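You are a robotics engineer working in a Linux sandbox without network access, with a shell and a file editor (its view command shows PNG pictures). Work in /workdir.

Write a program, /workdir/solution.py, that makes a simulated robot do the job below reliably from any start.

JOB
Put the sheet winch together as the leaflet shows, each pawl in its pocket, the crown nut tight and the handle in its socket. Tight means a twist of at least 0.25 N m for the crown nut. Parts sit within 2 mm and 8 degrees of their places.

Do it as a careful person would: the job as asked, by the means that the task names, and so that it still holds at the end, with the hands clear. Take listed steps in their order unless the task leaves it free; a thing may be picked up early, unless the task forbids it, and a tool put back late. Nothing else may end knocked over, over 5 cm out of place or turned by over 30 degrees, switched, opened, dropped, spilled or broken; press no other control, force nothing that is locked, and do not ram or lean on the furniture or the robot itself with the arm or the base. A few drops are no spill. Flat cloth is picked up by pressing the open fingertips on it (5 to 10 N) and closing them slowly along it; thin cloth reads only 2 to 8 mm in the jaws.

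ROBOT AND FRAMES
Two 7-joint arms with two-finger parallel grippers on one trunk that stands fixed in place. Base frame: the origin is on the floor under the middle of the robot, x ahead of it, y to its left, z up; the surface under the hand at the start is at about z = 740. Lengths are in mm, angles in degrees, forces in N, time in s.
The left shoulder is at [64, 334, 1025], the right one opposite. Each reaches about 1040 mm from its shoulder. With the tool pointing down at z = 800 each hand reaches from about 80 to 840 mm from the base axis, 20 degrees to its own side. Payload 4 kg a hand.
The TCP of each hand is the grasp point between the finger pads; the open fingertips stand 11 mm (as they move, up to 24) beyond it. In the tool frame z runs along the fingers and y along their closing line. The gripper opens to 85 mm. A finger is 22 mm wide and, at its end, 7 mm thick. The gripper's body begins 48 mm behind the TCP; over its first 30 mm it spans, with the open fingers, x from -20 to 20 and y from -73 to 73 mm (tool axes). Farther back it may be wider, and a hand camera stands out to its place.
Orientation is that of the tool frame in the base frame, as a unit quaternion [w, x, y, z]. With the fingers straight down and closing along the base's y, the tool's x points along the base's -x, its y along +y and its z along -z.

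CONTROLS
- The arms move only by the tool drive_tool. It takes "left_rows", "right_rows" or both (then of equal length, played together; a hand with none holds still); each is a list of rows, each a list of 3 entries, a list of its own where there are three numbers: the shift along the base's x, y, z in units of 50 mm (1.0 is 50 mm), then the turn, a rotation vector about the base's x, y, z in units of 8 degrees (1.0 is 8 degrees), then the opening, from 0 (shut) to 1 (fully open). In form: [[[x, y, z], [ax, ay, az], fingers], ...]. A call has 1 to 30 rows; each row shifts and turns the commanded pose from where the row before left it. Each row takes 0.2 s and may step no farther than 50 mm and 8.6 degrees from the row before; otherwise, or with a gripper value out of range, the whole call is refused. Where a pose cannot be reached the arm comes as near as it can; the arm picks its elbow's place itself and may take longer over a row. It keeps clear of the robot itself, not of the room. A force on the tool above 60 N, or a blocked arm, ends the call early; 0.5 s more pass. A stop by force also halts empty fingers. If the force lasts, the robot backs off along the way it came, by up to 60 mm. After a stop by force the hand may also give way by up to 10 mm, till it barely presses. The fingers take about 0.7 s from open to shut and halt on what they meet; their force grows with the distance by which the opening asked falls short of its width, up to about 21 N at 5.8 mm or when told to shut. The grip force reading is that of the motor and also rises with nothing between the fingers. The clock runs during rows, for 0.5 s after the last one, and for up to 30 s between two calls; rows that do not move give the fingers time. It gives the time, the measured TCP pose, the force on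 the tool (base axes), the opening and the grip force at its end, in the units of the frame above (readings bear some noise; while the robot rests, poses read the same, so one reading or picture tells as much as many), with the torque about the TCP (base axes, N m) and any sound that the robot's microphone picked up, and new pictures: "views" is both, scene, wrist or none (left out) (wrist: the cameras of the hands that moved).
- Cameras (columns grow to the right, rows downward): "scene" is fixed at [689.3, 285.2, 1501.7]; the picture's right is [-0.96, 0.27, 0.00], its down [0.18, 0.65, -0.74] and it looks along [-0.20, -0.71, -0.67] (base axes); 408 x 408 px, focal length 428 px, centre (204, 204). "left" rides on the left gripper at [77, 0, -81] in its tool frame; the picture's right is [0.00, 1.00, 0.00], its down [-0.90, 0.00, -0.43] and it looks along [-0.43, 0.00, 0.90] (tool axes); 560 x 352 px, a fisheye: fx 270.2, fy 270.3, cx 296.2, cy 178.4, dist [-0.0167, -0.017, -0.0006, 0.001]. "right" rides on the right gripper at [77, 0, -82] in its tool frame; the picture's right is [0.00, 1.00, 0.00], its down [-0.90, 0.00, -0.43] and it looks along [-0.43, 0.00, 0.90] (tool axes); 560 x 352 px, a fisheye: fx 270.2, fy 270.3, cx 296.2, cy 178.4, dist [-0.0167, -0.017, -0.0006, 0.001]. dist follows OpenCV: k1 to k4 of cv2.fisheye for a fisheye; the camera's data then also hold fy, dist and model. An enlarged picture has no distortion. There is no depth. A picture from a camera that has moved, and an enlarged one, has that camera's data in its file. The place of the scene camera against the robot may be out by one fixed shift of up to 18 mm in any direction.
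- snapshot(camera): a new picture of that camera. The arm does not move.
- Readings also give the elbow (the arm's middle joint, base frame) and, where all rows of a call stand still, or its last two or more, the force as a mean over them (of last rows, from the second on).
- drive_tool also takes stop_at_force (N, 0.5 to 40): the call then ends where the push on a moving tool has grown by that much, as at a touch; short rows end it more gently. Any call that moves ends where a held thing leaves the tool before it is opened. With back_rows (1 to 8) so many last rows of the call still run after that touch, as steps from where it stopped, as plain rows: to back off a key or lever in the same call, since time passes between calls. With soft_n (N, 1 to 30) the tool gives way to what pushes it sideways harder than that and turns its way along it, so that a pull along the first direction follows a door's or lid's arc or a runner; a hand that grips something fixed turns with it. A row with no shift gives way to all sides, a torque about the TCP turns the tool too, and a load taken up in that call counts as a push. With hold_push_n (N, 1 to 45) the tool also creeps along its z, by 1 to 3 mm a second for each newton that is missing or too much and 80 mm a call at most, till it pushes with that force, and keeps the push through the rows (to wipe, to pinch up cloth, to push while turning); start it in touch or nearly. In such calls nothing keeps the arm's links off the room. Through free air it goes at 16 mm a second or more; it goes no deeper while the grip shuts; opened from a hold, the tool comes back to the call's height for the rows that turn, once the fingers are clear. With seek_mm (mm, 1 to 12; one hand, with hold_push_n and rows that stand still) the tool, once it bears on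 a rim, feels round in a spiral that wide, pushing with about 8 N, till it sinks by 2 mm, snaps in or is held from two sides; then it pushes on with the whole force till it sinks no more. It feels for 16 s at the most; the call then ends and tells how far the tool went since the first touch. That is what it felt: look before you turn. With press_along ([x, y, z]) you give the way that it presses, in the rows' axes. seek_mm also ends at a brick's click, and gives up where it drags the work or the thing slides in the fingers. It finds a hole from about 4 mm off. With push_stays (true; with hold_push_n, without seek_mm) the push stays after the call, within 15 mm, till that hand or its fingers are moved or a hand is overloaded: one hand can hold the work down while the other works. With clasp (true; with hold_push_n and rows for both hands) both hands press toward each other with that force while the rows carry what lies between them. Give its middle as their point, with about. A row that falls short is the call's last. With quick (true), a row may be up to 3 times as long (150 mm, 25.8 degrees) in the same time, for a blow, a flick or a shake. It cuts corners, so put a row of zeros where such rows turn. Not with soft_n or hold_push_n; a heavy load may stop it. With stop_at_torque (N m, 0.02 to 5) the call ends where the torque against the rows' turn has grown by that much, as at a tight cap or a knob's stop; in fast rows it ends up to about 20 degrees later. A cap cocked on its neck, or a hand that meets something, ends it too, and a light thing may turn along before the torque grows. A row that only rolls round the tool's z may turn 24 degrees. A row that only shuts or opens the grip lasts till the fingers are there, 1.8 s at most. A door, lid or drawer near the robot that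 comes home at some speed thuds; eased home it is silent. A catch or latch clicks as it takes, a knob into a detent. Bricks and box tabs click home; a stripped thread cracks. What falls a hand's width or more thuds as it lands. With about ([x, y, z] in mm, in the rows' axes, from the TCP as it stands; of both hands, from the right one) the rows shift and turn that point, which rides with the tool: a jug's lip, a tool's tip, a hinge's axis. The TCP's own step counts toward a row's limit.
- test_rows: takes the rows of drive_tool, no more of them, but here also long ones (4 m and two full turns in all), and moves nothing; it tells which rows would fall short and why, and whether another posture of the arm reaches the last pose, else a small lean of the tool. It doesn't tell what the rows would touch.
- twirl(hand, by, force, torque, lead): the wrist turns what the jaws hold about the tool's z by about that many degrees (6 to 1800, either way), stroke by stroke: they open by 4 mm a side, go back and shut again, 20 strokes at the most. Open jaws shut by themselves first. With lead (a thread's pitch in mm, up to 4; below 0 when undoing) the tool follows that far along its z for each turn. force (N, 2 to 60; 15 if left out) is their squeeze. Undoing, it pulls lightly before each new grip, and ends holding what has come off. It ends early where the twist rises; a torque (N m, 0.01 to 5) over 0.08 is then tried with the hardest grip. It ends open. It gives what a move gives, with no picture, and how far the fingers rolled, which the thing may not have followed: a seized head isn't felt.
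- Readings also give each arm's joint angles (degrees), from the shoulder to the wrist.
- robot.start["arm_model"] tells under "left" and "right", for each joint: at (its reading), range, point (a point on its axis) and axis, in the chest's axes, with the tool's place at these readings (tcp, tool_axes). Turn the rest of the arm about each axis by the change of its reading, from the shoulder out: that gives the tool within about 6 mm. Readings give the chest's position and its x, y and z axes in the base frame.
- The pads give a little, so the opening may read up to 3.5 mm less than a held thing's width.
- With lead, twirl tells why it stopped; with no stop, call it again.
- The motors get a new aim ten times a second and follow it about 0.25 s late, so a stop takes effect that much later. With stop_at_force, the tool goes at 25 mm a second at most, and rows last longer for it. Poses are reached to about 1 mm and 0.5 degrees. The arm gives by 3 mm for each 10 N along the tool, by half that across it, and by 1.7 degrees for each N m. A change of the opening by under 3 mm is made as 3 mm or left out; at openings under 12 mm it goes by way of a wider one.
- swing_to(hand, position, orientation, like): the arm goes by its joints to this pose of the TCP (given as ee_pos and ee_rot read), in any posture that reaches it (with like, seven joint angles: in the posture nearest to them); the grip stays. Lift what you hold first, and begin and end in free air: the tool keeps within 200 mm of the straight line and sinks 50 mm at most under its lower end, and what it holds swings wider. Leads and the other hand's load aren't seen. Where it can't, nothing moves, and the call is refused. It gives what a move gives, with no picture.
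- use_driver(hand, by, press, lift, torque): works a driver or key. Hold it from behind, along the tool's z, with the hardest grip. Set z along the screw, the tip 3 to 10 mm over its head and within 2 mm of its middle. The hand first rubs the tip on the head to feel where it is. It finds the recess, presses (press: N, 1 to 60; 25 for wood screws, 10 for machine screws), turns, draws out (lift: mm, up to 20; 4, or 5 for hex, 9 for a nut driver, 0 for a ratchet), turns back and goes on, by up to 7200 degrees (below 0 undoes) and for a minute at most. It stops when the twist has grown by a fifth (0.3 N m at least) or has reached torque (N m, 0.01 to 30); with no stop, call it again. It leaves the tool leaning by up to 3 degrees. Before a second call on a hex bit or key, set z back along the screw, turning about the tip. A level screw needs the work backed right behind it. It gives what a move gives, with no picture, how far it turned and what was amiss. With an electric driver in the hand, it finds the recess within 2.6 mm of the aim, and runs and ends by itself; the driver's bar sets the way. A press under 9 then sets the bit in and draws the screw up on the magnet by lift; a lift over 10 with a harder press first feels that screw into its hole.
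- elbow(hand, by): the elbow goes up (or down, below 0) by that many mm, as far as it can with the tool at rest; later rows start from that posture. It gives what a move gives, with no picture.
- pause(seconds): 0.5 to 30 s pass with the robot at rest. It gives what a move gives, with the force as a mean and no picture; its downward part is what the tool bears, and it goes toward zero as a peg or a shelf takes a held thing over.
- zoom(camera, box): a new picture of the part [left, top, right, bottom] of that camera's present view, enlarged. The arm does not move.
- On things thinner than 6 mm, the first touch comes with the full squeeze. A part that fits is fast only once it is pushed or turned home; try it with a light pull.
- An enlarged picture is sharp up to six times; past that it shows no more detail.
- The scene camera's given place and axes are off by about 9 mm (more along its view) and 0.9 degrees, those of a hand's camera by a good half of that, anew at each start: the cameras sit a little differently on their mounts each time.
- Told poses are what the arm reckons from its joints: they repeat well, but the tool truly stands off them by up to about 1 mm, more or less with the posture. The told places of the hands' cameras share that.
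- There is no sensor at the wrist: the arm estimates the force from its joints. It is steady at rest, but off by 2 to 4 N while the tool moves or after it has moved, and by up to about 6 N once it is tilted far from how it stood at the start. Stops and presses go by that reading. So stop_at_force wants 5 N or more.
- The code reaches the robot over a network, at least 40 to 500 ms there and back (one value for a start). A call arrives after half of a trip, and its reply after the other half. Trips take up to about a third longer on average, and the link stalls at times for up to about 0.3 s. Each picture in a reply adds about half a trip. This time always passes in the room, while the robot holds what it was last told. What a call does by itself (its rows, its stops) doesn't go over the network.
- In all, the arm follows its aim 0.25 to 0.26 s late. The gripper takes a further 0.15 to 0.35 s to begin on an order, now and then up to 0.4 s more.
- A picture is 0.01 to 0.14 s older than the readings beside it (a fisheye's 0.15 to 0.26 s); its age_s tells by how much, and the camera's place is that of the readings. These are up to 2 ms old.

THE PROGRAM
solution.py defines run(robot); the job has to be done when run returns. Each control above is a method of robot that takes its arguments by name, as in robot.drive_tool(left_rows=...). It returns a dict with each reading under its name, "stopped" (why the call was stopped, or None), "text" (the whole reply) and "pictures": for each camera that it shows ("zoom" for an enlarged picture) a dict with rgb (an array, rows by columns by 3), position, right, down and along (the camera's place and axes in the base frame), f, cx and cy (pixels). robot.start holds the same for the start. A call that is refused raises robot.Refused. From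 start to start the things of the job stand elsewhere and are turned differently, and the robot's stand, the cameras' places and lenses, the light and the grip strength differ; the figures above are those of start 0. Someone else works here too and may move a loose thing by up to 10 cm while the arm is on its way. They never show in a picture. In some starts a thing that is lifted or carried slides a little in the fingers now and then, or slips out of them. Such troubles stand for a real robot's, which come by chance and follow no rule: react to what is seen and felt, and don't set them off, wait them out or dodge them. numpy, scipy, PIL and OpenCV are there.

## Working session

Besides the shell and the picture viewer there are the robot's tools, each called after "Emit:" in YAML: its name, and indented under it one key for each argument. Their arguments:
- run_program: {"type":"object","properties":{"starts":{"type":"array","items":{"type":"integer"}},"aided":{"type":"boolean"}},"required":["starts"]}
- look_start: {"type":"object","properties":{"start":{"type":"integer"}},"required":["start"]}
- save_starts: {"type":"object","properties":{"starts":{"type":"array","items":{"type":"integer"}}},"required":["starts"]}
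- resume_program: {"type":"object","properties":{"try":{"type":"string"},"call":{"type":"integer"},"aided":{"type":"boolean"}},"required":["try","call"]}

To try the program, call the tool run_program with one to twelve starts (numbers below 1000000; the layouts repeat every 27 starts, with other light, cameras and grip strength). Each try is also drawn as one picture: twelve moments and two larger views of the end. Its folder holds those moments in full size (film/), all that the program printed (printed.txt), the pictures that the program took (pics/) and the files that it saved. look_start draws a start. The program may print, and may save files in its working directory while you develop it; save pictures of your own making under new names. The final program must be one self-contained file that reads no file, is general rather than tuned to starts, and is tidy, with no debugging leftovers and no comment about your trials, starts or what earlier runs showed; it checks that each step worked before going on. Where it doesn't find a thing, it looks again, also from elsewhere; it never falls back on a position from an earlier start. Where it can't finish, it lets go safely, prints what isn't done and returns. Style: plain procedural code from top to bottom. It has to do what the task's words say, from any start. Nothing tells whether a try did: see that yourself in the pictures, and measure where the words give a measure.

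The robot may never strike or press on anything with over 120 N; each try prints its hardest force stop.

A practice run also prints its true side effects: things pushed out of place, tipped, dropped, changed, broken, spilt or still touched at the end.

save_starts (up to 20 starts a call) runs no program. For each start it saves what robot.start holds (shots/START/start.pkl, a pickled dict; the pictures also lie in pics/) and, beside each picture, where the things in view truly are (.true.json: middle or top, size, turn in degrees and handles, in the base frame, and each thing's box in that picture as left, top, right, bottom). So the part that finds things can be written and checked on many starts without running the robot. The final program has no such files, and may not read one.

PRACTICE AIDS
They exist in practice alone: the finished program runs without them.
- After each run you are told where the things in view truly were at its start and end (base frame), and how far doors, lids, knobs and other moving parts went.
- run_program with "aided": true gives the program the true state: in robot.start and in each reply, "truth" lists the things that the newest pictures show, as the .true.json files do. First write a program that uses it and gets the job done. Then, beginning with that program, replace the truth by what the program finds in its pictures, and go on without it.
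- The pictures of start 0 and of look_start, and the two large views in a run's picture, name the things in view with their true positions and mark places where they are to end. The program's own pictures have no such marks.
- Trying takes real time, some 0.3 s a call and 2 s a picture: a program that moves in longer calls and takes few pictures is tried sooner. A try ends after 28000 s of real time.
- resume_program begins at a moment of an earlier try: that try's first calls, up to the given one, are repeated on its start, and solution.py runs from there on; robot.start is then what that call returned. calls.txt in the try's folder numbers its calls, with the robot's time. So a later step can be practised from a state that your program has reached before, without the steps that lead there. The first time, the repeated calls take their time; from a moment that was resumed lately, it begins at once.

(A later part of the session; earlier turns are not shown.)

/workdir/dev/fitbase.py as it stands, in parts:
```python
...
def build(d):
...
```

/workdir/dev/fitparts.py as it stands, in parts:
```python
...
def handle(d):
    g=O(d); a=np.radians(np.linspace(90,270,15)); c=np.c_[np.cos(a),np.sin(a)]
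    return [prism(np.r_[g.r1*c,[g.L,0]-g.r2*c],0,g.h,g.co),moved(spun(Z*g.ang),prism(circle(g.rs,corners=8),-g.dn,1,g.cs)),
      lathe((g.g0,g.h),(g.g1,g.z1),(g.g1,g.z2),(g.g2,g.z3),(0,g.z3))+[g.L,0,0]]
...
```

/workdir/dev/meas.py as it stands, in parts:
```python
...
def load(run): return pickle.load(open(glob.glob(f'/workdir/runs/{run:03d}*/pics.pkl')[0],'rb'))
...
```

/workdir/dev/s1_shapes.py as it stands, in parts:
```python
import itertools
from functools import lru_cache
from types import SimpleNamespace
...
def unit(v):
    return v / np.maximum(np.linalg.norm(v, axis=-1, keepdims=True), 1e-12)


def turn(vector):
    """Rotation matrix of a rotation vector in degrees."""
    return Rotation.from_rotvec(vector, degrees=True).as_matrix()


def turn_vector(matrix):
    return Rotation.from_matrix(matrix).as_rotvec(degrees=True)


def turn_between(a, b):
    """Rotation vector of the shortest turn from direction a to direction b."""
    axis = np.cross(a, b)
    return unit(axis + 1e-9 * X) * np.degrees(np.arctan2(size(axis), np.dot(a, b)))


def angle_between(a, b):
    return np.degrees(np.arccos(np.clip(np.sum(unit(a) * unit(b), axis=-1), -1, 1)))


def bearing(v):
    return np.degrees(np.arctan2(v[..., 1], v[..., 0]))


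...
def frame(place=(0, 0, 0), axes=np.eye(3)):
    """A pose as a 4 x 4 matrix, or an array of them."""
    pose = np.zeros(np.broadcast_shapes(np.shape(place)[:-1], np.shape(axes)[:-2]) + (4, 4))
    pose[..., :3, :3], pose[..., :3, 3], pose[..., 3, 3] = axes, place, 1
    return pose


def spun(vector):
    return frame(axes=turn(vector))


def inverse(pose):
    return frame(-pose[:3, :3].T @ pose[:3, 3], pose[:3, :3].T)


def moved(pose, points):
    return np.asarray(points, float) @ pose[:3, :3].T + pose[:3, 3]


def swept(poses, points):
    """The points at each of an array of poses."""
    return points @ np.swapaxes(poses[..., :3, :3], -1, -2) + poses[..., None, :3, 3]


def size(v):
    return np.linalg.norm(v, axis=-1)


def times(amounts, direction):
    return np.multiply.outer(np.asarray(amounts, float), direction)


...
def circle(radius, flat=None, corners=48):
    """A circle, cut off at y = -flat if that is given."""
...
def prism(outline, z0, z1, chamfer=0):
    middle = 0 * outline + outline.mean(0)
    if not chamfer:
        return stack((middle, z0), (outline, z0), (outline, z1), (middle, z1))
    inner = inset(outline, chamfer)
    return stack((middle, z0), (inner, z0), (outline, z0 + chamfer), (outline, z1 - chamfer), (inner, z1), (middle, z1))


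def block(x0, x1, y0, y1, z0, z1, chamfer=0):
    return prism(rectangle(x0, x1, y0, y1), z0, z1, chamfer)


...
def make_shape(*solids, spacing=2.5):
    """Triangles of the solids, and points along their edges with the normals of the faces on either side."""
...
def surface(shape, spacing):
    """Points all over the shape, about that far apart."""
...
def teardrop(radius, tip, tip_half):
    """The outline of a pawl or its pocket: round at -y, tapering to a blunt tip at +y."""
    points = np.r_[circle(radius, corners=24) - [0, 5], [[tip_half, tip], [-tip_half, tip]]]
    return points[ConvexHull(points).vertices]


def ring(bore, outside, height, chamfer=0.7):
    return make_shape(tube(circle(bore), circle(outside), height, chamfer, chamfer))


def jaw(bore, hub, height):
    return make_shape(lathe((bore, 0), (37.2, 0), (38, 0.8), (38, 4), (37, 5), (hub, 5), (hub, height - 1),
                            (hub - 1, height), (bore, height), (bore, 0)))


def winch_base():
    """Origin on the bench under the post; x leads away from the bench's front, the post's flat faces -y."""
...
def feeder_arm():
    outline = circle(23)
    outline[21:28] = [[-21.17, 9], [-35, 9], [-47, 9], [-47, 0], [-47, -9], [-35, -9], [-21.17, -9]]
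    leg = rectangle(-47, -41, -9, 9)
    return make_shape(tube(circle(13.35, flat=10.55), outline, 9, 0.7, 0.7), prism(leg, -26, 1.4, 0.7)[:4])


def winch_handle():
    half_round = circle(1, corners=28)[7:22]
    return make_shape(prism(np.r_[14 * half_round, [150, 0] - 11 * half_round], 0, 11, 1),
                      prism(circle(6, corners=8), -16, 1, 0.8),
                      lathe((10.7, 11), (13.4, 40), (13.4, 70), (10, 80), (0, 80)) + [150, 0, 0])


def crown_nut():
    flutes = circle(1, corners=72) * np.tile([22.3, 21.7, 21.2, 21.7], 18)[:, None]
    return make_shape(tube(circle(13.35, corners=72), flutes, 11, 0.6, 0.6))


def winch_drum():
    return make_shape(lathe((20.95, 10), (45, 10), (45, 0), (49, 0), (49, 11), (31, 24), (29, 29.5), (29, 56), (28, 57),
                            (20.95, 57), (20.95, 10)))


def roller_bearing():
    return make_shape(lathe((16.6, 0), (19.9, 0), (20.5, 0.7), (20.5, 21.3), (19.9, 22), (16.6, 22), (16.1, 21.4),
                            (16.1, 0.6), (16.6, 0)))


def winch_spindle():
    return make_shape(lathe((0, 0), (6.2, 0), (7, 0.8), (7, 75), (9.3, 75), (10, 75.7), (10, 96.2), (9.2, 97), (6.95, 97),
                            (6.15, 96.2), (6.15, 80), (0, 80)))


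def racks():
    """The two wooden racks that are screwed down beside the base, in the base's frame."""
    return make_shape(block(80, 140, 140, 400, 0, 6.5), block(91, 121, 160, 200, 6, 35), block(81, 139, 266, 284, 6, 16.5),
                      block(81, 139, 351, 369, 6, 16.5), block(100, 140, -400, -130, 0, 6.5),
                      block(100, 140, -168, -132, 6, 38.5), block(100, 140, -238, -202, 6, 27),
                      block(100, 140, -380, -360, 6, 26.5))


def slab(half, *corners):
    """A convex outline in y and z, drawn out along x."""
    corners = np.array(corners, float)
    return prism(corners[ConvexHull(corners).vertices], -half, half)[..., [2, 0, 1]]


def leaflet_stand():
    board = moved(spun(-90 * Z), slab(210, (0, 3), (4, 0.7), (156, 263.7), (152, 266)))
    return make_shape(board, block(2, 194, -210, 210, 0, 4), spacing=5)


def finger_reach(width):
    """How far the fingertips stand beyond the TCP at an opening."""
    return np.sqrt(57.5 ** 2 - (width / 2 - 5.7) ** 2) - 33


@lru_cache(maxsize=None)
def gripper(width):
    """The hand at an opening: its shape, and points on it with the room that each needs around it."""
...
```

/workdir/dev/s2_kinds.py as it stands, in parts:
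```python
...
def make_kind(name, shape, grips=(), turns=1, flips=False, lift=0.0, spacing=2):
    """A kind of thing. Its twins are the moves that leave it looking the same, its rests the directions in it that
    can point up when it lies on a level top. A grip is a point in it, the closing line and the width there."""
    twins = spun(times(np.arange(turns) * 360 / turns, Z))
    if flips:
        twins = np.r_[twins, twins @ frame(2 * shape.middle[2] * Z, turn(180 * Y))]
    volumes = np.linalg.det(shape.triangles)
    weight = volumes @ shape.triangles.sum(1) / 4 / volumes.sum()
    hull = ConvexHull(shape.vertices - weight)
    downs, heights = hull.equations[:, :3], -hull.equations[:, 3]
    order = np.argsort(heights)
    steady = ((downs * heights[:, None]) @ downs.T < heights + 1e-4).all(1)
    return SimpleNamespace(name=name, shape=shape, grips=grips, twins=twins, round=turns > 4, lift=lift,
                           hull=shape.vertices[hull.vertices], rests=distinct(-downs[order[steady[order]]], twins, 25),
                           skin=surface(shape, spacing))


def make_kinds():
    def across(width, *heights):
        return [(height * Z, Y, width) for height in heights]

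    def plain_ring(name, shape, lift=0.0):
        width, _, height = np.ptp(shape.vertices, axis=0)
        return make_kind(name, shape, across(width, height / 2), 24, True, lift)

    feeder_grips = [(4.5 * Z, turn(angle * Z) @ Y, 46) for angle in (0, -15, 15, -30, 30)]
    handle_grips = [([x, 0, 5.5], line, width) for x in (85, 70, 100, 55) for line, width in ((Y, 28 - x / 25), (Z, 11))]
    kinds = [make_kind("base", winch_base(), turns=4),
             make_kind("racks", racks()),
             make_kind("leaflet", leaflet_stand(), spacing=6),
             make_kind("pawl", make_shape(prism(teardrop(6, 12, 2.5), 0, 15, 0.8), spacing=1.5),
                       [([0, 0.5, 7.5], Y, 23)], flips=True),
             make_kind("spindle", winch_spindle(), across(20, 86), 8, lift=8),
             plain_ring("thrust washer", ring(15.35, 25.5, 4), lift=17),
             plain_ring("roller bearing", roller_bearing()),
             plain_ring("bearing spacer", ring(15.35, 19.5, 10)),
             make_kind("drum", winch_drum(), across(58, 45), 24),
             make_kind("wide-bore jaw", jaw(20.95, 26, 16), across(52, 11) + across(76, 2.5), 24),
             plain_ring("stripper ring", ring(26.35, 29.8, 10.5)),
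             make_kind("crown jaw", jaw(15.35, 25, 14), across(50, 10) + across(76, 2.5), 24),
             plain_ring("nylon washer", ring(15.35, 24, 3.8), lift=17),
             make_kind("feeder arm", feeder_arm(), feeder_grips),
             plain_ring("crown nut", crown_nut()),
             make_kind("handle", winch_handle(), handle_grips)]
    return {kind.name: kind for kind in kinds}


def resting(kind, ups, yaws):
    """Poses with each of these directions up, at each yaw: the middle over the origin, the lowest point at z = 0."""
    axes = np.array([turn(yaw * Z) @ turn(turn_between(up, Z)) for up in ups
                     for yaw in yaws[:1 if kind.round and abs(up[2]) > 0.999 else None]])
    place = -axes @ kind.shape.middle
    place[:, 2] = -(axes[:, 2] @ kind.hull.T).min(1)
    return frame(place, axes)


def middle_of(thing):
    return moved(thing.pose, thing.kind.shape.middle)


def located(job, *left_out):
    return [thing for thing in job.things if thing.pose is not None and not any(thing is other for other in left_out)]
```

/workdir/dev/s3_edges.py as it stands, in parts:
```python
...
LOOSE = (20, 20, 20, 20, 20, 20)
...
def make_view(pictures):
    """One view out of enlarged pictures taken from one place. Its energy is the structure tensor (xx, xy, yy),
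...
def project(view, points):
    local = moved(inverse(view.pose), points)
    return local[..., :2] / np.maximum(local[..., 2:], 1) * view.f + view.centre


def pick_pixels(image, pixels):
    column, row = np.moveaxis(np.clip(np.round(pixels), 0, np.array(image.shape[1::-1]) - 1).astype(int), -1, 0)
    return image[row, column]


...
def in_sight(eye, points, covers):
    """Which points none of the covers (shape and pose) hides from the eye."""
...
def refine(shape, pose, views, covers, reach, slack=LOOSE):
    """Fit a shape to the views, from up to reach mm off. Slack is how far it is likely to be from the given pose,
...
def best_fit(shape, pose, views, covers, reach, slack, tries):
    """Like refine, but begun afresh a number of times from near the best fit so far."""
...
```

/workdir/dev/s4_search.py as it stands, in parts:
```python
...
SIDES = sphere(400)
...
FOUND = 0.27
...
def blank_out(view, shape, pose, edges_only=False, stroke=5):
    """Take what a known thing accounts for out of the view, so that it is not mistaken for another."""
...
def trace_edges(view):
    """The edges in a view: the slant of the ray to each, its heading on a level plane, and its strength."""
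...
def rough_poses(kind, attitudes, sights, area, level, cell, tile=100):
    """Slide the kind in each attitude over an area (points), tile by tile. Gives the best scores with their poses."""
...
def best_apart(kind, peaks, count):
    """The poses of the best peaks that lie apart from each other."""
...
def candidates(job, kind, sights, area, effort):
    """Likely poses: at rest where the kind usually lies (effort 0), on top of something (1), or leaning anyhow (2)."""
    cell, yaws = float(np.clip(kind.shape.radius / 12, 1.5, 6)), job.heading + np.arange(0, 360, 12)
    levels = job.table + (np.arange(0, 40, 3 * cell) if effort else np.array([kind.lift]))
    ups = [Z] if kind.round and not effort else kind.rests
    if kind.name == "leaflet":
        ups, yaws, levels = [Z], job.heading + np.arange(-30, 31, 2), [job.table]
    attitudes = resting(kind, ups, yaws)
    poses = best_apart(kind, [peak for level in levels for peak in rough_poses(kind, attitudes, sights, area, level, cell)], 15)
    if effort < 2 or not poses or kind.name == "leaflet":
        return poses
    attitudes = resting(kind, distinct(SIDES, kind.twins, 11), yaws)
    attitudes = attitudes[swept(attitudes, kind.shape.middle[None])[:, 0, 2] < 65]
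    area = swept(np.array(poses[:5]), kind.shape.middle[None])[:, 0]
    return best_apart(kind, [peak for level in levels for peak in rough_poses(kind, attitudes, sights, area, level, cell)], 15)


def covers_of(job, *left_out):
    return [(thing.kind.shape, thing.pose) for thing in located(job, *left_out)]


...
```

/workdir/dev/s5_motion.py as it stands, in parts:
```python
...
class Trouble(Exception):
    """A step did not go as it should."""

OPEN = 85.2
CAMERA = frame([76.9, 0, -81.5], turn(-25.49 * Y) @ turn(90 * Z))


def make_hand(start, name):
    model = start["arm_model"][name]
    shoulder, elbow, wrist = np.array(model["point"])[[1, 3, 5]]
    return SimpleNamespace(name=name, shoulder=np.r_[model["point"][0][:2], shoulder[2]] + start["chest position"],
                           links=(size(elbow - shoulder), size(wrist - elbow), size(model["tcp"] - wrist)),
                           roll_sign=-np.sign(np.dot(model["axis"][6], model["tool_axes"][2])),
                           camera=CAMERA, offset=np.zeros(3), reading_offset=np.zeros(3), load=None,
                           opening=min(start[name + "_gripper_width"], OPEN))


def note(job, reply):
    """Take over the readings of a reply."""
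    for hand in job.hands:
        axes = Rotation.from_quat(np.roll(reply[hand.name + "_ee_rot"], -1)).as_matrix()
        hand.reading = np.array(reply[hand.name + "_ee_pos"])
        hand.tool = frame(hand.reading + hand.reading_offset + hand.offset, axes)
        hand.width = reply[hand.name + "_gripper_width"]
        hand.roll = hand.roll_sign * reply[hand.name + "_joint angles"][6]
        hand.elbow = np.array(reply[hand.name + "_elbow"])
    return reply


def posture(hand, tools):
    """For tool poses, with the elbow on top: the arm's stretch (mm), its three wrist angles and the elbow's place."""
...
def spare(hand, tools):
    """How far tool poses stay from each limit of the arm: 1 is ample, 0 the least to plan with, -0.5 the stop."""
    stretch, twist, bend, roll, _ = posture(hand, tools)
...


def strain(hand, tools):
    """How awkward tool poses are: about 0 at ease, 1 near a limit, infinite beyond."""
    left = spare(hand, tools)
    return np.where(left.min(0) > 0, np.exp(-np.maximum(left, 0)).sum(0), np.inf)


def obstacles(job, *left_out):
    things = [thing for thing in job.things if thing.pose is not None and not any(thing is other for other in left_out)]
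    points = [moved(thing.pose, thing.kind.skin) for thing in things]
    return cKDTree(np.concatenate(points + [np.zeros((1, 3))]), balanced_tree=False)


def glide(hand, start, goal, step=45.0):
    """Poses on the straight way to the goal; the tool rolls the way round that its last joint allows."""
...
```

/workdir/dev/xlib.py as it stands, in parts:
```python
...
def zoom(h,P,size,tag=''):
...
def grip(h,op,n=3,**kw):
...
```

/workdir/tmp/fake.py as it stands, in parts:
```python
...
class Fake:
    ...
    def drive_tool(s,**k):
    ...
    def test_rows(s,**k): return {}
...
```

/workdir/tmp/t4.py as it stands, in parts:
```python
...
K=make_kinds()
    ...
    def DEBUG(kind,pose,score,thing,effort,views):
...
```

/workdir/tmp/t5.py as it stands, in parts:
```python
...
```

View /workdir/tmp/m.png

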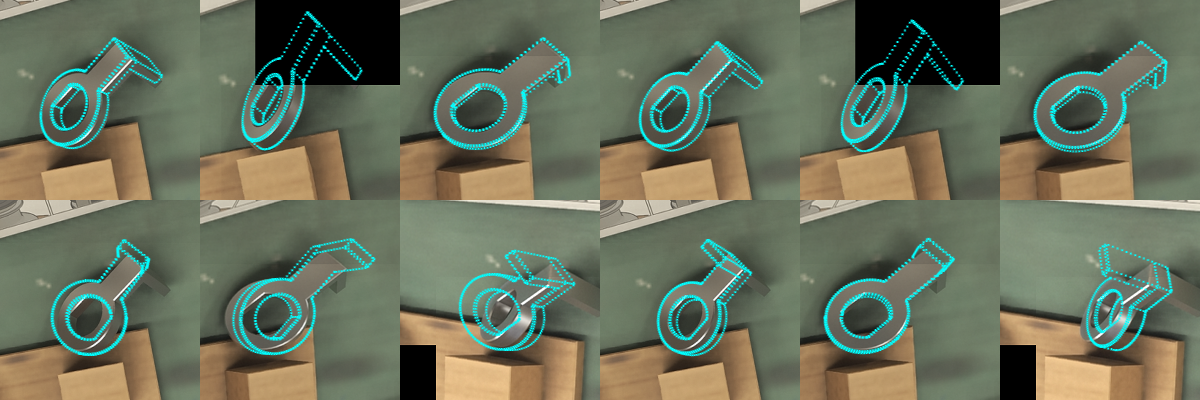

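```bash
cd /workdir
python - <<'E'
s=open('dev/s1_shapes.py').read()
a=s.index("@lru_cache(maxsize=None)\ndef gripper")
s=s[:a]+'''def hand_solids(width):
    """The hand's convex pieces at an opening, from the tip of the finger on the +y side back to the wrist."""
    side, tip = width / 2, finger_reach(width)
    return [block(-11, 11, side, side + 8, tip - 37.5, tip), block(-7.5, 7.5, side + 8, side + 14, tip - 37.5, tip - 6),
            slab(14, (side + 1, tip - 37.5), (side + 16, tip - 32), (side + 31, tip - 47), (side + 31, tip - 58),
                 (side / 2 + 5, tip - 58)),
            slab(19.5, (side / 2 + 5, tip - 58), (side + 31, tip - 58), (68, -65), (68, -92), (7, -84)),
            block(-14, 14, -42, 42, -100, -50),
            prism(circle(38, corners=12), -150, -95), block(-55, -30, -16, 16, -121, -84),
            block(60, 99, -15, 15, -118, -82), block(30, 60, -15, 15, -125, -98), block(35, 80, -46, 46, -172, -138),
            prism(circle(50, corners=8), -250, -150), prism(circle(64, corners=8), -360, -250)]


@lru_cache(maxsize=None)
def gripper(width):
    """The shape of the fingers at an opening, and points all over the hand."""
    solids = hand_solids(width)
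    solids = [moved(spun(180 * Z), solid) for solid in solids[:4]] + solids
    return SimpleNamespace(shape=make_shape(*solids[:9]), points=surface(make_shape(*solids), 12))


@lru_cache(maxsize=None)
def hand_space(width, opening, back):
    """The planes round each piece of the hand as it comes in from that far back and shuts from the opening to the
    width. The pieces behind the fingertips are given more room."""
    spaces = []
    for shut, wide, room in zip(hand_solids(width), hand_solids(opening), (0, 0, 1, 2, 2, 5, 5, 7, 7, 10, 12, 20)):
        planes = ConvexHull(np.concatenate([shut, wide, wide - back * Z]).reshape(-1, 3)).equations
        spaces.append((np.unique(planes.round(3), axis=0) - [0, 0, 0, room]).astype(np.float32))
    return spaces


def gap(spaces, points):
    """How far points (tool frame) stay outside the hand's space."""
    points = np.c_[points, np.ones(len(points))].T.astype(np.float32)
    return np.min([(planes @ points).max(0) for planes in spaces], axis=0)
'''
open('dev/s1_shapes.py','w').write(s)

s=open('dev/s2_kinds.py').read()
a=s.index("def make_kinds"); b=s.index("def resting")
s=s[:a]+'''def grip(point, line, width, contact, exact=True, cost=0.0):
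    """A place for the pads: the point between them, their closing line, the width there, and the stretch (a vector)
    along which they can touch. Only an exact grip will do for fitting the part."""
    return SimpleNamespace(point=np.array(point, float), line=line, width=width, contact=contact, exact=exact, cost=cost)


def make_kinds():
    def across(width, low, high, cost=0.0):
        return grip((low + high) / 2 * Z, Y, width, (high - low) * Z, cost=cost)

    def plain_ring(name, shape, lift=0.0):
        width, _, height = np.ptp(shape.vertices, axis=0)
        return make_kind(name, shape, [across(width, 0, height)], 24, True, lift)

    pawl_grips = [grip([0, 0.5, 7.5], Y, 23, 15 * Z), grip([0, -5, 7.5], X, 12, 15 * Z, False),
                  grip([0, -1, 7.5], Z, 15, 10 * X, False)]
    feeder_grips = [grip(4.5 * Z, turn(angle * Z) @ Y, 46, 9 * Z) for angle in (0, -25, 25)]
    feeder_grips += [grip([-35, 0, 4.5], Y, 18, 9 * Z, cost=1), grip([-24, 0, 4.5], Z, 9, 18 * Y, False),
                     grip([0, 18, 4.5], Z, 9, 9 * Y, False), grip([0, -17, 4.5], Z, 9, 11 * Y, False)]
    handle_grips = [grip([x, 0, 5.5], line, width, contact, cost=abs(x - 90) / 15) for x in (50, 70, 90, 110)
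                    for line, width, contact in ((Y, 28 - x / 25, 11 * Z), (Z, 11, 22 * Y))]
    kinds = [make_kind("base", winch_base(), turns=4),
             make_kind("racks", racks()),
             make_kind("leaflet", leaflet_stand(), spacing=6),
             make_kind("pawl", make_shape(prism(teardrop(6, 12, 2.5), 0, 15, 0.8), spacing=1.5), pawl_grips, flips=True),
             make_kind("spindle", winch_spindle(), [across(20, 75, 97)], 8, lift=8),
             plain_ring("thrust washer", ring(15.35, 25.5, 4), lift=17),
             plain_ring("roller bearing", roller_bearing()),
             plain_ring("bearing spacer", ring(15.35, 19.5, 10)),
             make_kind("drum", winch_drum(), [across(58, 30, 57)], 24),
             make_kind("wide-bore jaw", jaw(20.95, 26, 16), [across(52, 5, 16), across(76, 0, 5, 2)], 24),
             plain_ring("stripper ring", ring(26.35, 29.8, 10.5)),
             make_kind("crown jaw", jaw(15.35, 25, 14), [across(50, 5, 14), across(76, 0, 5, 2)], 24),
             plain_ring("nylon washer", ring(15.35, 24, 3.8), lift=17),
             make_kind("feeder arm", feeder_arm(), feeder_grips),
             plain_ring("crown nut", crown_nut()),
             make_kind("handle", winch_handle(), handle_grips)]
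    return {kind.name: kind for kind in kinds}


'''+s[b:]
s=s.replace(" A grip is a point in it, the closing line and the width there.","")
s+='''

def loose(job, *left_out):
    return [thing for thing in located(job, *left_out) if not thing.fixed]


def lose(thing):
    thing.last, thing.pose = middle_of(thing), None


def cloud(things):
    """Points all over these things."""
    return np.concatenate([moved(thing.pose, thing.kind.skin) for thing in things] + [np.zeros((1, 3))])


def covers_of(job, *left_out):
    return [(thing.kind.shape, thing.pose) for thing in located(job, *left_out)]
'''
open('dev/s2_kinds.py','w').write(s)

s=open('dev/s4_search.py').read()
s=s[:s.index("def covers_of")].replace("poses[:5]","poses[:8]")+'''def likely_fits(job, kind, views, sights, area, effort):
    """Candidates fitted to the views, without those that score low or stray from the way they were taken to lie."""
    for guess in candidates(job, kind, sights, area, effort):
        pose, score = best_fit(kind.shape, guess, views, covers_of(job), min(kind.shape.radius / 7, 10), LOOSE, effort)
        rise = moved(pose, kind.shape.middle)[2] - moved(guess, kind.shape.middle)[2]
        DEBUG("fit", kind, pose, score, effort)  # DEV
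        if (score > FOUND + 0.06 * bool(effort) and angle_between(pose[2, :3], guess[2, :3]) < (10, 20, 40)[effort]
                and (effort or abs(rise) < 2 + kind.shape.radius / 40)):
            yield score, kind, pose


def search(job, views, area, most_effort):
    """Find the things whose places are not known. Plain little ones come late: they resemble pieces of the others."""
    for view in views:
        for cover in view.covers:
            blank_out(view, *cover, stroke=25)
        for thing in located(job):
            blank_out(view, thing.kind.shape, thing.pose, thing.kind.name in ("base", "racks"))
    groups = {"leaflet": "leaflet", "thrust washer": "washers", "nylon washer": "washers", "pawl": "pawls"}
    for group, effort in (("leaflet", 0), ("others", 0), ("washers", 0), ("others", 1), ("others", 2), ("washers", 1),
                          ("washers", 2), *[("pawls", effort) for effort in range(most_effort + 1)]):
        lost = [thing for thing in job.things if thing.pose is None and groups.get(thing.kind.name, "others") == group]
        sights = [(view, trace_edges(view)) for view in views if lost]
        fits = [fit for kind in {thing.kind.name: thing.kind for thing in lost}.values()
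                for fit in likely_fits(job, kind, views, sights, area, effort)]
        for score, kind, pose in sorted(fits, key=lambda fit: -fit[0]):
            thing = next((thing for thing in lost if thing.kind is kind and thing.pose is None), None)
            if thing and refine(kind.shape, pose, views, covers_of(job), 0.5)[1] > max(FOUND, 0.7 * score):
                thing.pose, score = best_fit(kind.shape, pose, views, covers_of(job), 2 + kind.shape.radius / 40, LOOSE, 6)
                DEBUG("found", kind, thing.pose, score, effort)  # DEV
                for view in views:
                    blank_out(view, kind.shape, thing.pose)
'''
open('dev/s4_search.py','w').write(s)

s=open('dev/s5_motion.py').read()
head=s[:s.index("def obstacles")]
head=head.replace("camera=CAMERA, offset=np.zeros(3), reading_offset=np.zeros(3), load=None,\n                           opening=min(start[name + \"_gripper_width\"], OPEN))","lens=start[\"pictures\"][name], mount=np.eye(4), calibrated=False, offset=np.zeros(3),\n                           reading_offset=np.zeros(3), opening=OPEN, load=None, shunned=[])")
head=head.replace('''        hand.roll = hand.roll_sign * reply[hand.name + "_joint angles"][6]
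''','''        hand.joints = np.array(reply[hand.name + "_joint angles"])
''')
head=head.replace('''    """How awkward tool poses are: about 0 at ease, 1 near a limit, infinite beyond."""
    left = spare(hand, tools)
    return np.where(left.min(0) > 0, np.exp(-np.maximum(left, 0)).sum(0), np.inf)
''','''    """How awkward tool poses are: about 0 at ease, 1 near a limit, infinite beyond; more near poses that failed."""
    left = spare(hand, tools)
    cost = np.where(left.min(0) > 0, np.exp(-np.maximum(left, 0)).sum(0), np.inf)
    for failed in hand.shunned:
        cost = cost + 4 * np.exp(-np.sum(((tools - failed) / [0.7, 0.7, 0.7, 120]) ** 2, (-1, -2)))
    return cost
''')
head=head.replace("OPEN = 85.2\n","OPEN = 85.2\nAT_EASE = [-60, 12, 0, 83, 0, 85, 0]\n")
s=head+'''def glide(hand, start, goal, step):
    """Poses on the straight way to the goal, eased in and out; the tool rolls the way round that its last joint allows."""
    lean = turn_between(start[:3, 2], goal[:3, 2])
    short = bearing((turn(lean) @ start[:3, :3]).T @ goal[:3, 0])
    for roll in (short, short - np.copysign(360, short)):
        count = int(max(size(goal[:3, 3] - start[:3, 3]), np.hypot(size(lean), roll) * 5.5) / step) + 3
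        pace = np.minimum(np.minimum(np.arange(count), np.arange(count)[::-1]) + 0.5, 2)
        share = np.r_[0, np.cumsum(pace)] / pace.sum()
        poses = frame(start[:3, 3] + times(share, goal[:3, 3] - start[:3, 3]),
                      turn(times(share, lean)) @ start[:3, :3] @ turn(times(share * roll, Z)))
        rolls = np.r_[hand.roll_sign * hand.joints[6] if start is hand.tool else 0, posture(hand, poses)[3]]
        if abs(np.unwrap(rolls, period=360)[-1]) < 180 or abs(short) < 10:
            break
    return poses[1:]


def route(job, hand, goal):
    """Corners of a way to a tool pose on which the hand and its load stay clear of everything, or None."""
    def room(poses, floor=0):
        places = swept(poses, points)
        return np.minimum(tree.query(places, distance_upper_bound=23)[0], places[..., 2] - job.table - floor).min(-1)

    def free(first, last, least, floor=0):
        poses = glide(hand, first, last, 14)
        need = np.minimum(least + 0.1 * size(poses[:, :3, 3] - first[:3, 3]), 22)
        return ((spare(hand, poses) > limit).all()
                and all((room(poses[k::5], floor) >= need[k::5]).all() for k in range(min(5, len(poses)))))

    def ways_out(end):
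        aside = np.r_[[[0, 0]], circle(35, corners=6), circle(90, corners=6), circle(180, corners=6)]
        poses = frame([[x, y, z] for z in (0, 30, 60, 100, 150, 220) for x, y in aside]) @ end
        poses = poses[(spare(hand, poses) > limit + 0.1).all(0)]
        return [pose for pose in poses if room(pose, 85) >= 22], max(min(room(end), 22) - 3, 0)

    start, tree = hand.tool, cKDTree(cloud(located(job)), balanced_tree=False)
    points = gripper(round(max(hand.width, hand.opening))).points
    if hand.load:
        points = np.r_[points, moved(hand.hold, surface(hand.load.kind.shape, 8))]
    limit = np.minimum(np.minimum(spare(hand, start), spare(hand, goal)), 0)[:, None] - 0.2
    (outs, least_out), (ins, least_in) = ways_out(start), ways_out(goal)
    out_free = lru_cache(None)(lambda i: free(start, outs[i], least_out))
    in_free = lru_cache(None)(lambda j: free(goal, ins[j], least_in))
    pairs = sorted(itertools.product(range(len(outs)), range(len(ins))), key=lambda pair: (
        size(np.diff(np.array([start, outs[pair[0]], ins[pair[1]], goal])[:, :3, 3], axis=0)) @ [1.5, 1, 1.5]))
    for i, j in pairs[:100] + pairs[100::7]:
        if out_free(i) and in_free(j) and free(outs[i], ins[j], 22, 75):
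            corners = [start, outs[i], ins[j], goal]
            return [pose for before, pose in zip(corners, corners[1:]) if not np.allclose(before, pose)] or [goal]
    return None


def still(hand, count):
    return [[[0, 0, 0], [0, 0, 0], float(hand.opening / OPEN)]] * count


def rows_along(hand, corners, step):
    poses = [hand.tool]
    for corner in corners:
        poses.extend(glide(hand, poses[-1], corner, step))
    return [[((after[:3, 3] - before[:3, 3]) / 50).tolist(), (turn_vector(after[:3, :3] @ before[:3, :3].T) / 8).tolist(),
             float(hand.opening / OPEN)] for before, after in zip(poses, poses[1:])]


def play(job, hand, rows, **options):
    """Run rows and see that the load is still there. Tells why the arm stopped early, if it did."""
    for first in range(0, len(rows), 30):
        reply = note(job, job.robot.drive_tool(**{hand.name + "_rows": rows[first:first + 30]}, **options))
        if hand.load and ("left the tool" in str(reply["stopped"]) or hand.width < hand.grip_width / 2):
            thing, hand.load = hand.load, None
            thing.last = hand.tool[:3, 3]
            raise Trouble("the %s slipped out of the fingers" % thing.kind.name)
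        if reply["stopped"]:
            return reply["stopped"]
    return None


def creep(job, hand, corners, step=5, force=8):
    """Move gently and stop at a touch. Tells how far the tool stays from the end."""
    play(job, hand, rows_along(hand, corners, step) + still(hand, 1), stop_at_force=force)
    return size(hand.tool[:3, 3] - corners[-1][:3, 3])


def set_fingers(job, hand, opening):
    hand.opening = min(opening, OPEN)
    play(job, hand, still(hand, 5))


def try_to_go(job, hand, goal, then=()):
    """Go to a pose round all that is known, if the arm can get there and on to the further poses."""
    if size(posture(hand, hand.tool)[4] - hand.elbow) > 90:
        with suppress(job.robot.Refused):
            note(job, job.robot.elbow(hand=hand.name, by=float(posture(hand, hand.tool)[4][2] - hand.elbow[2] + 10)))
    corners = route(job, hand, goal)
    DEBUG("route", hand, goal, corners)  # DEV
    if corners is None:
        return False
    trials = (rows_along(hand, [*corners, *then], step) for step in itertools.count(45, 15))
    if "fall short" in job.robot.test_rows(**{hand.name + "_rows": next(rows for rows in trials if len(rows) <= 30)})["text"]:
        return False
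    stopped = play(job, hand, rows_along(hand, corners, 36 if hand.load else 45) + still(hand, 2))
    if stopped:
        hand.shunned.append(goal)
        raise Trouble("the %s hand was stopped: %s" % (hand.name, stopped))
    return size(hand.tool[:3, 3] - goal[:3, 3]) < 6


def park(job, hand):
    """Bring the hand out to its own side, with the arm at ease."""
    way = turn(np.sign(hand.shoulder[1]) * 60 * Z)
    goal = frame(hand.shoulder + way @ [400, 0, 75], way @ turn(180 * X))
    if size(hand.tool[:3, 3] - goal[:3, 3]) > 20:
        above = [frame(np.r_[hand.tool[:2, 3] + share * (hand.shoulder - hand.tool[:3, 3])[:2], goal[2, 3]], hand.tool[:3, :3])
                 for share in (0.1, 0.3, -0.2)]
        if not any(try_to_go(job, hand, pose) for pose in [goal, *above]) and hand.tool[2, 3] < job.table + 260:
            raise Trouble("the %s hand cannot get clear" % hand.name)
    if size(hand.tool[:3, 3] - goal[:3, 3]) > 20 or abs(hand.joints - AT_EASE).max() > 45:
        note(job, job.robot.swing_to(hand=hand.name, position=goal[:3, 3].tolist(), like=AT_EASE,
                                     orientation=np.roll(Rotation.from_matrix(goal[:3, :3]).as_quat(), 1).tolist()))


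def travel(job, hand, goal, then=()):
    """Bring the tool to a pose, with the other hand out of the way."""
    park(job, next(other for other in job.hands if other is not hand))
    if try_to_go(job, hand, goal, then):
        return
    if abs(hand.joints[2]) > 45:
        park(job, hand)
        if try_to_go(job, hand, goal, then):
            return
    hand.shunned.append([goal, *then][-1])
    raise Trouble("the %s hand cannot get there" % hand.name)


# ---------------------------------------------------------------- taking pictures

def zoom_box(hand, points):
    """The square of the hand's fisheye picture that holds the points."""
    lens, local = hand.lens, moved(inverse(hand.tool @ CAMERA @ hand.mount), points)
    angle = np.minimum(np.arctan2(size(local[:, :2]), local[:, 2]), 1.4)[:, None]
    angle = angle * np.polyval([*lens["dist"][::-1], 1], angle ** 2)
    limit = np.array(lens["rgb"].shape[1::-1])
    pixels = np.clip(unit(local[:, :2]) * angle * [lens["f"], lens["fy"]] + [lens["cx"], lens["cy"]], 0, limit)
    half = int(np.clip(np.ptp(pixels, axis=0).max() / 2, 55, limit[1] / 2 - 1))
    middle = np.clip((pixels.min(0) + pixels.max(0)) / 2, half, limit - half).astype(int)
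    return np.r_[middle - half, middle + half].tolist()


def look(job, hand, points=None):
    """A view of the points, or of all that lies ahead of the fingers. The camera's told place is finer than the
    reading of the tool's pose, so it is taken over."""
    middle = int(hand.lens["cx"])
    boxes = [[middle + left, top, middle + left + 134, top + 134] for left in (-195, -67, 61) for top in (0, 124)]
    view = make_view([job.robot.zoom(camera=hand.name, box=box)["pictures"]["zoom"]
                      for box in (boxes if points is None else [zoom_box(hand, points)])])
    view.told = frame(hand.offset) @ view.pose
    view.pose, hand.tool = view.told @ hand.mount, view.told @ inverse(CAMERA)
    hand.reading_offset = hand.tool[:3, 3] - hand.offset - hand.reading
    view.covers = [(gripper(round(hand.width)).shape, hand.tool)]
    return view


def go_to_view(job, hand, target, distance, wish, heading=None):
    """Bring the hand's camera to look at a point, as nearly as possible from the wished direction."""
    grid = list(itertools.product(range(0, 360, 20), range(0, 61, 10), range(0, 360, 20)))
    axes = Rotation.from_euler("ZYZ", grid, degrees=True).as_matrix()
    tools = frame(target + distance * axes[:, :, 2], axes @ turn(170 * X)) @ inverse(CAMERA @ hand.mount)
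    cost = angle_between(axes[:, :, 2], wish) / 10 + abs(posture(hand, tools)[3]) / 100
    if heading is not None:
        cost += angle_between(tools[:, :3, 1], np.cross(heading, Z)) / 20
    points, hand.opening = cloud(located(job))[::5], OPEN
    for _ in range(5):
        total = cost + 2 * strain(hand, tools)
        for tool in tools[np.argsort(total)[:np.isfinite(total).sum()]]:
            if gap(hand_space(OPEN, OPEN, 1), moved(inverse(tool), points)).min() > 30:
                with suppress(Trouble):
                    return travel(job, hand, tool)
                break
    raise Trouble("the %s hand cannot look there" % hand.name)
'''
open('dev/s5_motion.py','w').write(s)
E
sed -i 's/^from functools import lru_cache/from contextlib import suppress\nfrom functools import lru_cache/' dev/s1_shapes.py
cat > dev/s6_find.py <<'E'


# ---------------------------------------------------------------- finding things

def grid_of(xs, ys):
    return np.array([[x, y, 0.0] for x in xs for y in ys])


def nearest_hand(job, point):
    return min(job.hands, key=lambda hand: size(hand.shoulder - point) - 120 * hand.calibrated)


def base_in(job, view, area, yaws, cell):
    """The best fit of the base in a view, and its score."""
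    kind = job.base.kind
    peaks = rough_poses(kind, resting(kind, [Z], yaws), [(view, trace_edges(view))], area, job.table, cell, 40 * cell)
    fits = [best_fit(kind.shape, pose, [view], covers_of(job, job.base), 6, (30, 30, 5, 1, 1, 3), 6)
            for pose in best_apart(kind, peaks, 4)]
    return max(fits, key=lambda fit: fit[1], default=(None, 0))


def outlooks(job):
    """Wide views: first from the fixed camera, then from the hands all round the robot."""
    height, width = job.robot.start["pictures"]["scene"]["rgb"].shape[:2]
    boxes = np.array([[x, y, x + 0.52, y + 0.52] for x in (0, 0.48) for y in (0, 0.48)]) * [width, height, width, height]
    yield make_view([job.robot.zoom(camera="scene", box=box)["pictures"]["zoom"] for box in boxes.astype(int).tolist()])
    for angle in (0, 30, 60, -30, -60):
        target = turn(angle * Z) @ [620, 0, job.table]
        hand = nearest_hand(job, target)
        go_to_view(job, hand, target, 480, Z, turn(angle * Z) @ X)
        yield look(job, hand)


def find_base(job):
    """Roughly find the base. The racks beside it tell which of its four sides is the front."""
    def merit(pose):
        return (best_fit(job.racks.kind.shape, pose, [view], [], 10, (9, 9, 9, 1, 1, 2), 4)[1]
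                + 0.15 * pose[:2, 0] @ unit(pose[:2, 3]))

    for view in outlooks(job):
        pose, score = base_in(job, view, grid_of(range(0, 1001, 100), range(-1000, 1001, 100)), range(0, 90, 5), 5)
        DEBUG("view", "base", view, job.base.kind, pose, score)  # DEV
        if score > FOUND:
            job.base.pose = job.racks.pose = max(pose @ job.base.kind.twins, key=merit)
            job.heading = bearing(job.base.pose[:3, 0])
            return
    raise Trouble("the winch's base was not found")


def solve_mount(shape, views, fits):
    """How the camera sits against its told place so that all views show the base in one level pose; that pose; and
    the largest disagreement that is left (mm)."""
    def poses(v):
        return frame(v[:3], turn(v[3:6])), frame(v[6:9]) @ fits[0] @ spun(v[9:])

    def misfit(v):
        mount, pose = poses(v)
        seen = [moved(view.told @ mount @ inverse(view.pose) @ fit, points) for view, fit in zip(views, fits)]
        return np.r_[(seen - moved(pose, points)).ravel(), v[:3] / 15, v[3:6] / 1.5, 3000 * pose[2, :2]]

    points = shape.middle + 70 * np.r_[np.eye(3), -np.eye(3)]
    solution = least_squares(misfit, np.zeros(12))
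    return *poses(solution.x), abs(solution.fun[:-8]).max()


def calibrate(job, hand):
    """Measure how the hand's camera sits, from views of the base. The first hand also fixes where the base is."""
    views, fits = [], []
    for angle in () if hand.calibrated else (-90, 0, 90, 45, -45, -120, 120):
        middle = moved(job.base.pose, 55 * Z)
        go_to_view(job, hand, middle, 300, turn(angle * Z) @ unit((hand.shoulder - middle) * [1, 1, 0]) * 0.8 + Z)
        view = look(job, hand, middle + 110 * SIDES)
        pose, score = base_in(job, view, middle + grid_of((-50, 0, 50), (-50, 0, 50)), [job.heading], 2.5)
        DEBUG("view", "calibrate", view, job.base.kind, pose, score)  # DEV
        if score > FOUND:
            views, fits = views[-2:] + [view], fits[-2:] + [pose]
        if len(views) < 3:
            continue
        mount, pose, disagreement = solve_mount(job.base.kind.shape, views, fits)
        DEBUG("mount", mount[:3, 3], turn_vector(mount[:3, :3]), pose[:3, 3], disagreement)  # DEV
        if disagreement < 1.5:
            if not any(other.calibrated for other in job.hands):
                job.base.pose = job.racks.pose = pose
                job.table, job.heading = pose[2, 3], bearing(pose[:3, 0])
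            hand.mount, hand.offset, hand.calibrated = mount, job.base.pose[:3, 3] - pose[:3, 3], True
            hand.tool = frame(hand.offset) @ hand.tool
            break
    if not hand.calibrated:
        raise Trouble("the %s camera does not see the base well" % hand.name)


def review(job, views):
    """Bring the loose things that the views should show up to date; those that are gone count as lost."""
    for thing in loose(job):
        middle, covers = middle_of(thing), covers_of(job, thing)
        if sum(pick_pixels(view.seen, project(view, middle)) and in_sight(view.pose[:3, 3], middle[None], covers + view.covers)[0]
               for view in views) >= 2:
            pose, score = best_fit(thing.kind.shape, thing.pose, views, covers, 2, LOOSE, 2)
            DEBUG("review", thing.kind, pose, score, 0)  # DEV
            if score > FOUND:
                thing.pose = pose
            else:
                lose(thing)


def survey(job):
    """Look over the whole bench, each time from somewhat different places, and find what is missing."""
    shift = turn(137 * job.surveys * Z) @ [70 * bool(job.surveys), 0, 0]
    stations, views = list(moved(job.base.pose, grid_of((-70, 180), (-390, -130, 130, 390)) + shift)), []
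    job.surveys += 1
    shares = [(hand, [station for station in stations if nearest_hand(job, station) is hand]) for hand in job.hands]
    for hand, share in sorted(shares, key=lambda pair: size(pair[0].tool[:3, 3] - job.base.pose[:3, 3])):
        while share:
            station = share.pop(int(np.argmin(size(share - hand.tool[:3, 3]))))
            with suppress(Trouble):
                calibrate(job, hand)
                go_to_view(job, hand, station, 400, Z, job.base.pose[:3, 0])
                views.append(look(job, hand))
    review(job, views)
    search(job, views, moved(job.base.pose, grid_of(range(-200, 351, 25), range(-520, 521, 25))), 2 * (job.surveys > 1))


def views_round(job, target, radius, slope):
    """Three views of a spot from different sides."""
    hand, views = nearest_hand(job, target), []
    calibrate(job, hand)
    for angle in np.array([-100, 0, 100]) + job.chance.uniform(-30, 30):
        go_to_view(job, hand, target, 330, turn(angle * Z) @ unit((hand.shoulder - target) * [1, 1, 0]) * slope + Z)
        views.append(look(job, hand, target + radius * SIDES))
    return views


def search_round(job, spot):
    spot = np.r_[spot[:2], job.table + 15]
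    views = views_round(job, spot, 150, 0.5)
    review(job, views)
    search(job, views, spot + grid_of(range(-120, 121, 40), range(-120, 121, 40)), 2)
E
grep -n "stop_at_force\|seek" dev/xlib.py dev/e7.py dev/e8.py | cut -c1-260
```

```text
dev/e7.py:13:    move(h,p+[0,0,20],R,still=2); move(h,p,R,still=2,stop_at_force=15)
dev/e7.py:20:    r=move(h,e,R,step=5,stop_at_force=f,still=0)
dev/e7.py:23:        r=upd(S['robot'].drive_tool(**{h+'_rows':[[[0,0,0],[0,0,0],0]]*3},hold_push_n=8,seek_mm=3,press_along=[0,0,-1])); print(r['text']); show(h,'seek')
dev/e7.py:24:        q=pose(h)[0]; q[2]=e[2]; move(h,q,R,step=5,stop_at_force=f)
dev/e7.py:55:    move(h,p-[0,0,36],R,step=4,stop_at_force=6); look(h,B+[0,0,130],130,'on nut')
dev/e8.py:13:    move(h,p+[0,0,20],R,still=2); move(h,p,R,still=2,stop_at_force=15)
dev/e8.py:20:    r=move(h,e,R,step=5,stop_at_force=f,still=0)
dev/e8.py:23:        r=upd(S['robot'].drive_tool(**{h+'_rows':[[[0,0,0],[0,0,0],0]]*3},hold_push_n=8,seek_mm=3,press_along=[0,0,-1])); print(r['text']); show(h,'seek')
dev/e8.py:24:        q=pose(h)[0]; q[2]=e[2]; move(h,q,R,step=5,stop_at_force=f)
dev/e8.py:45:    move(h,p-[0,0,36],R,step=4,stop_at_force=6); look(h,B+[0,0,130],130,'on nut')
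```

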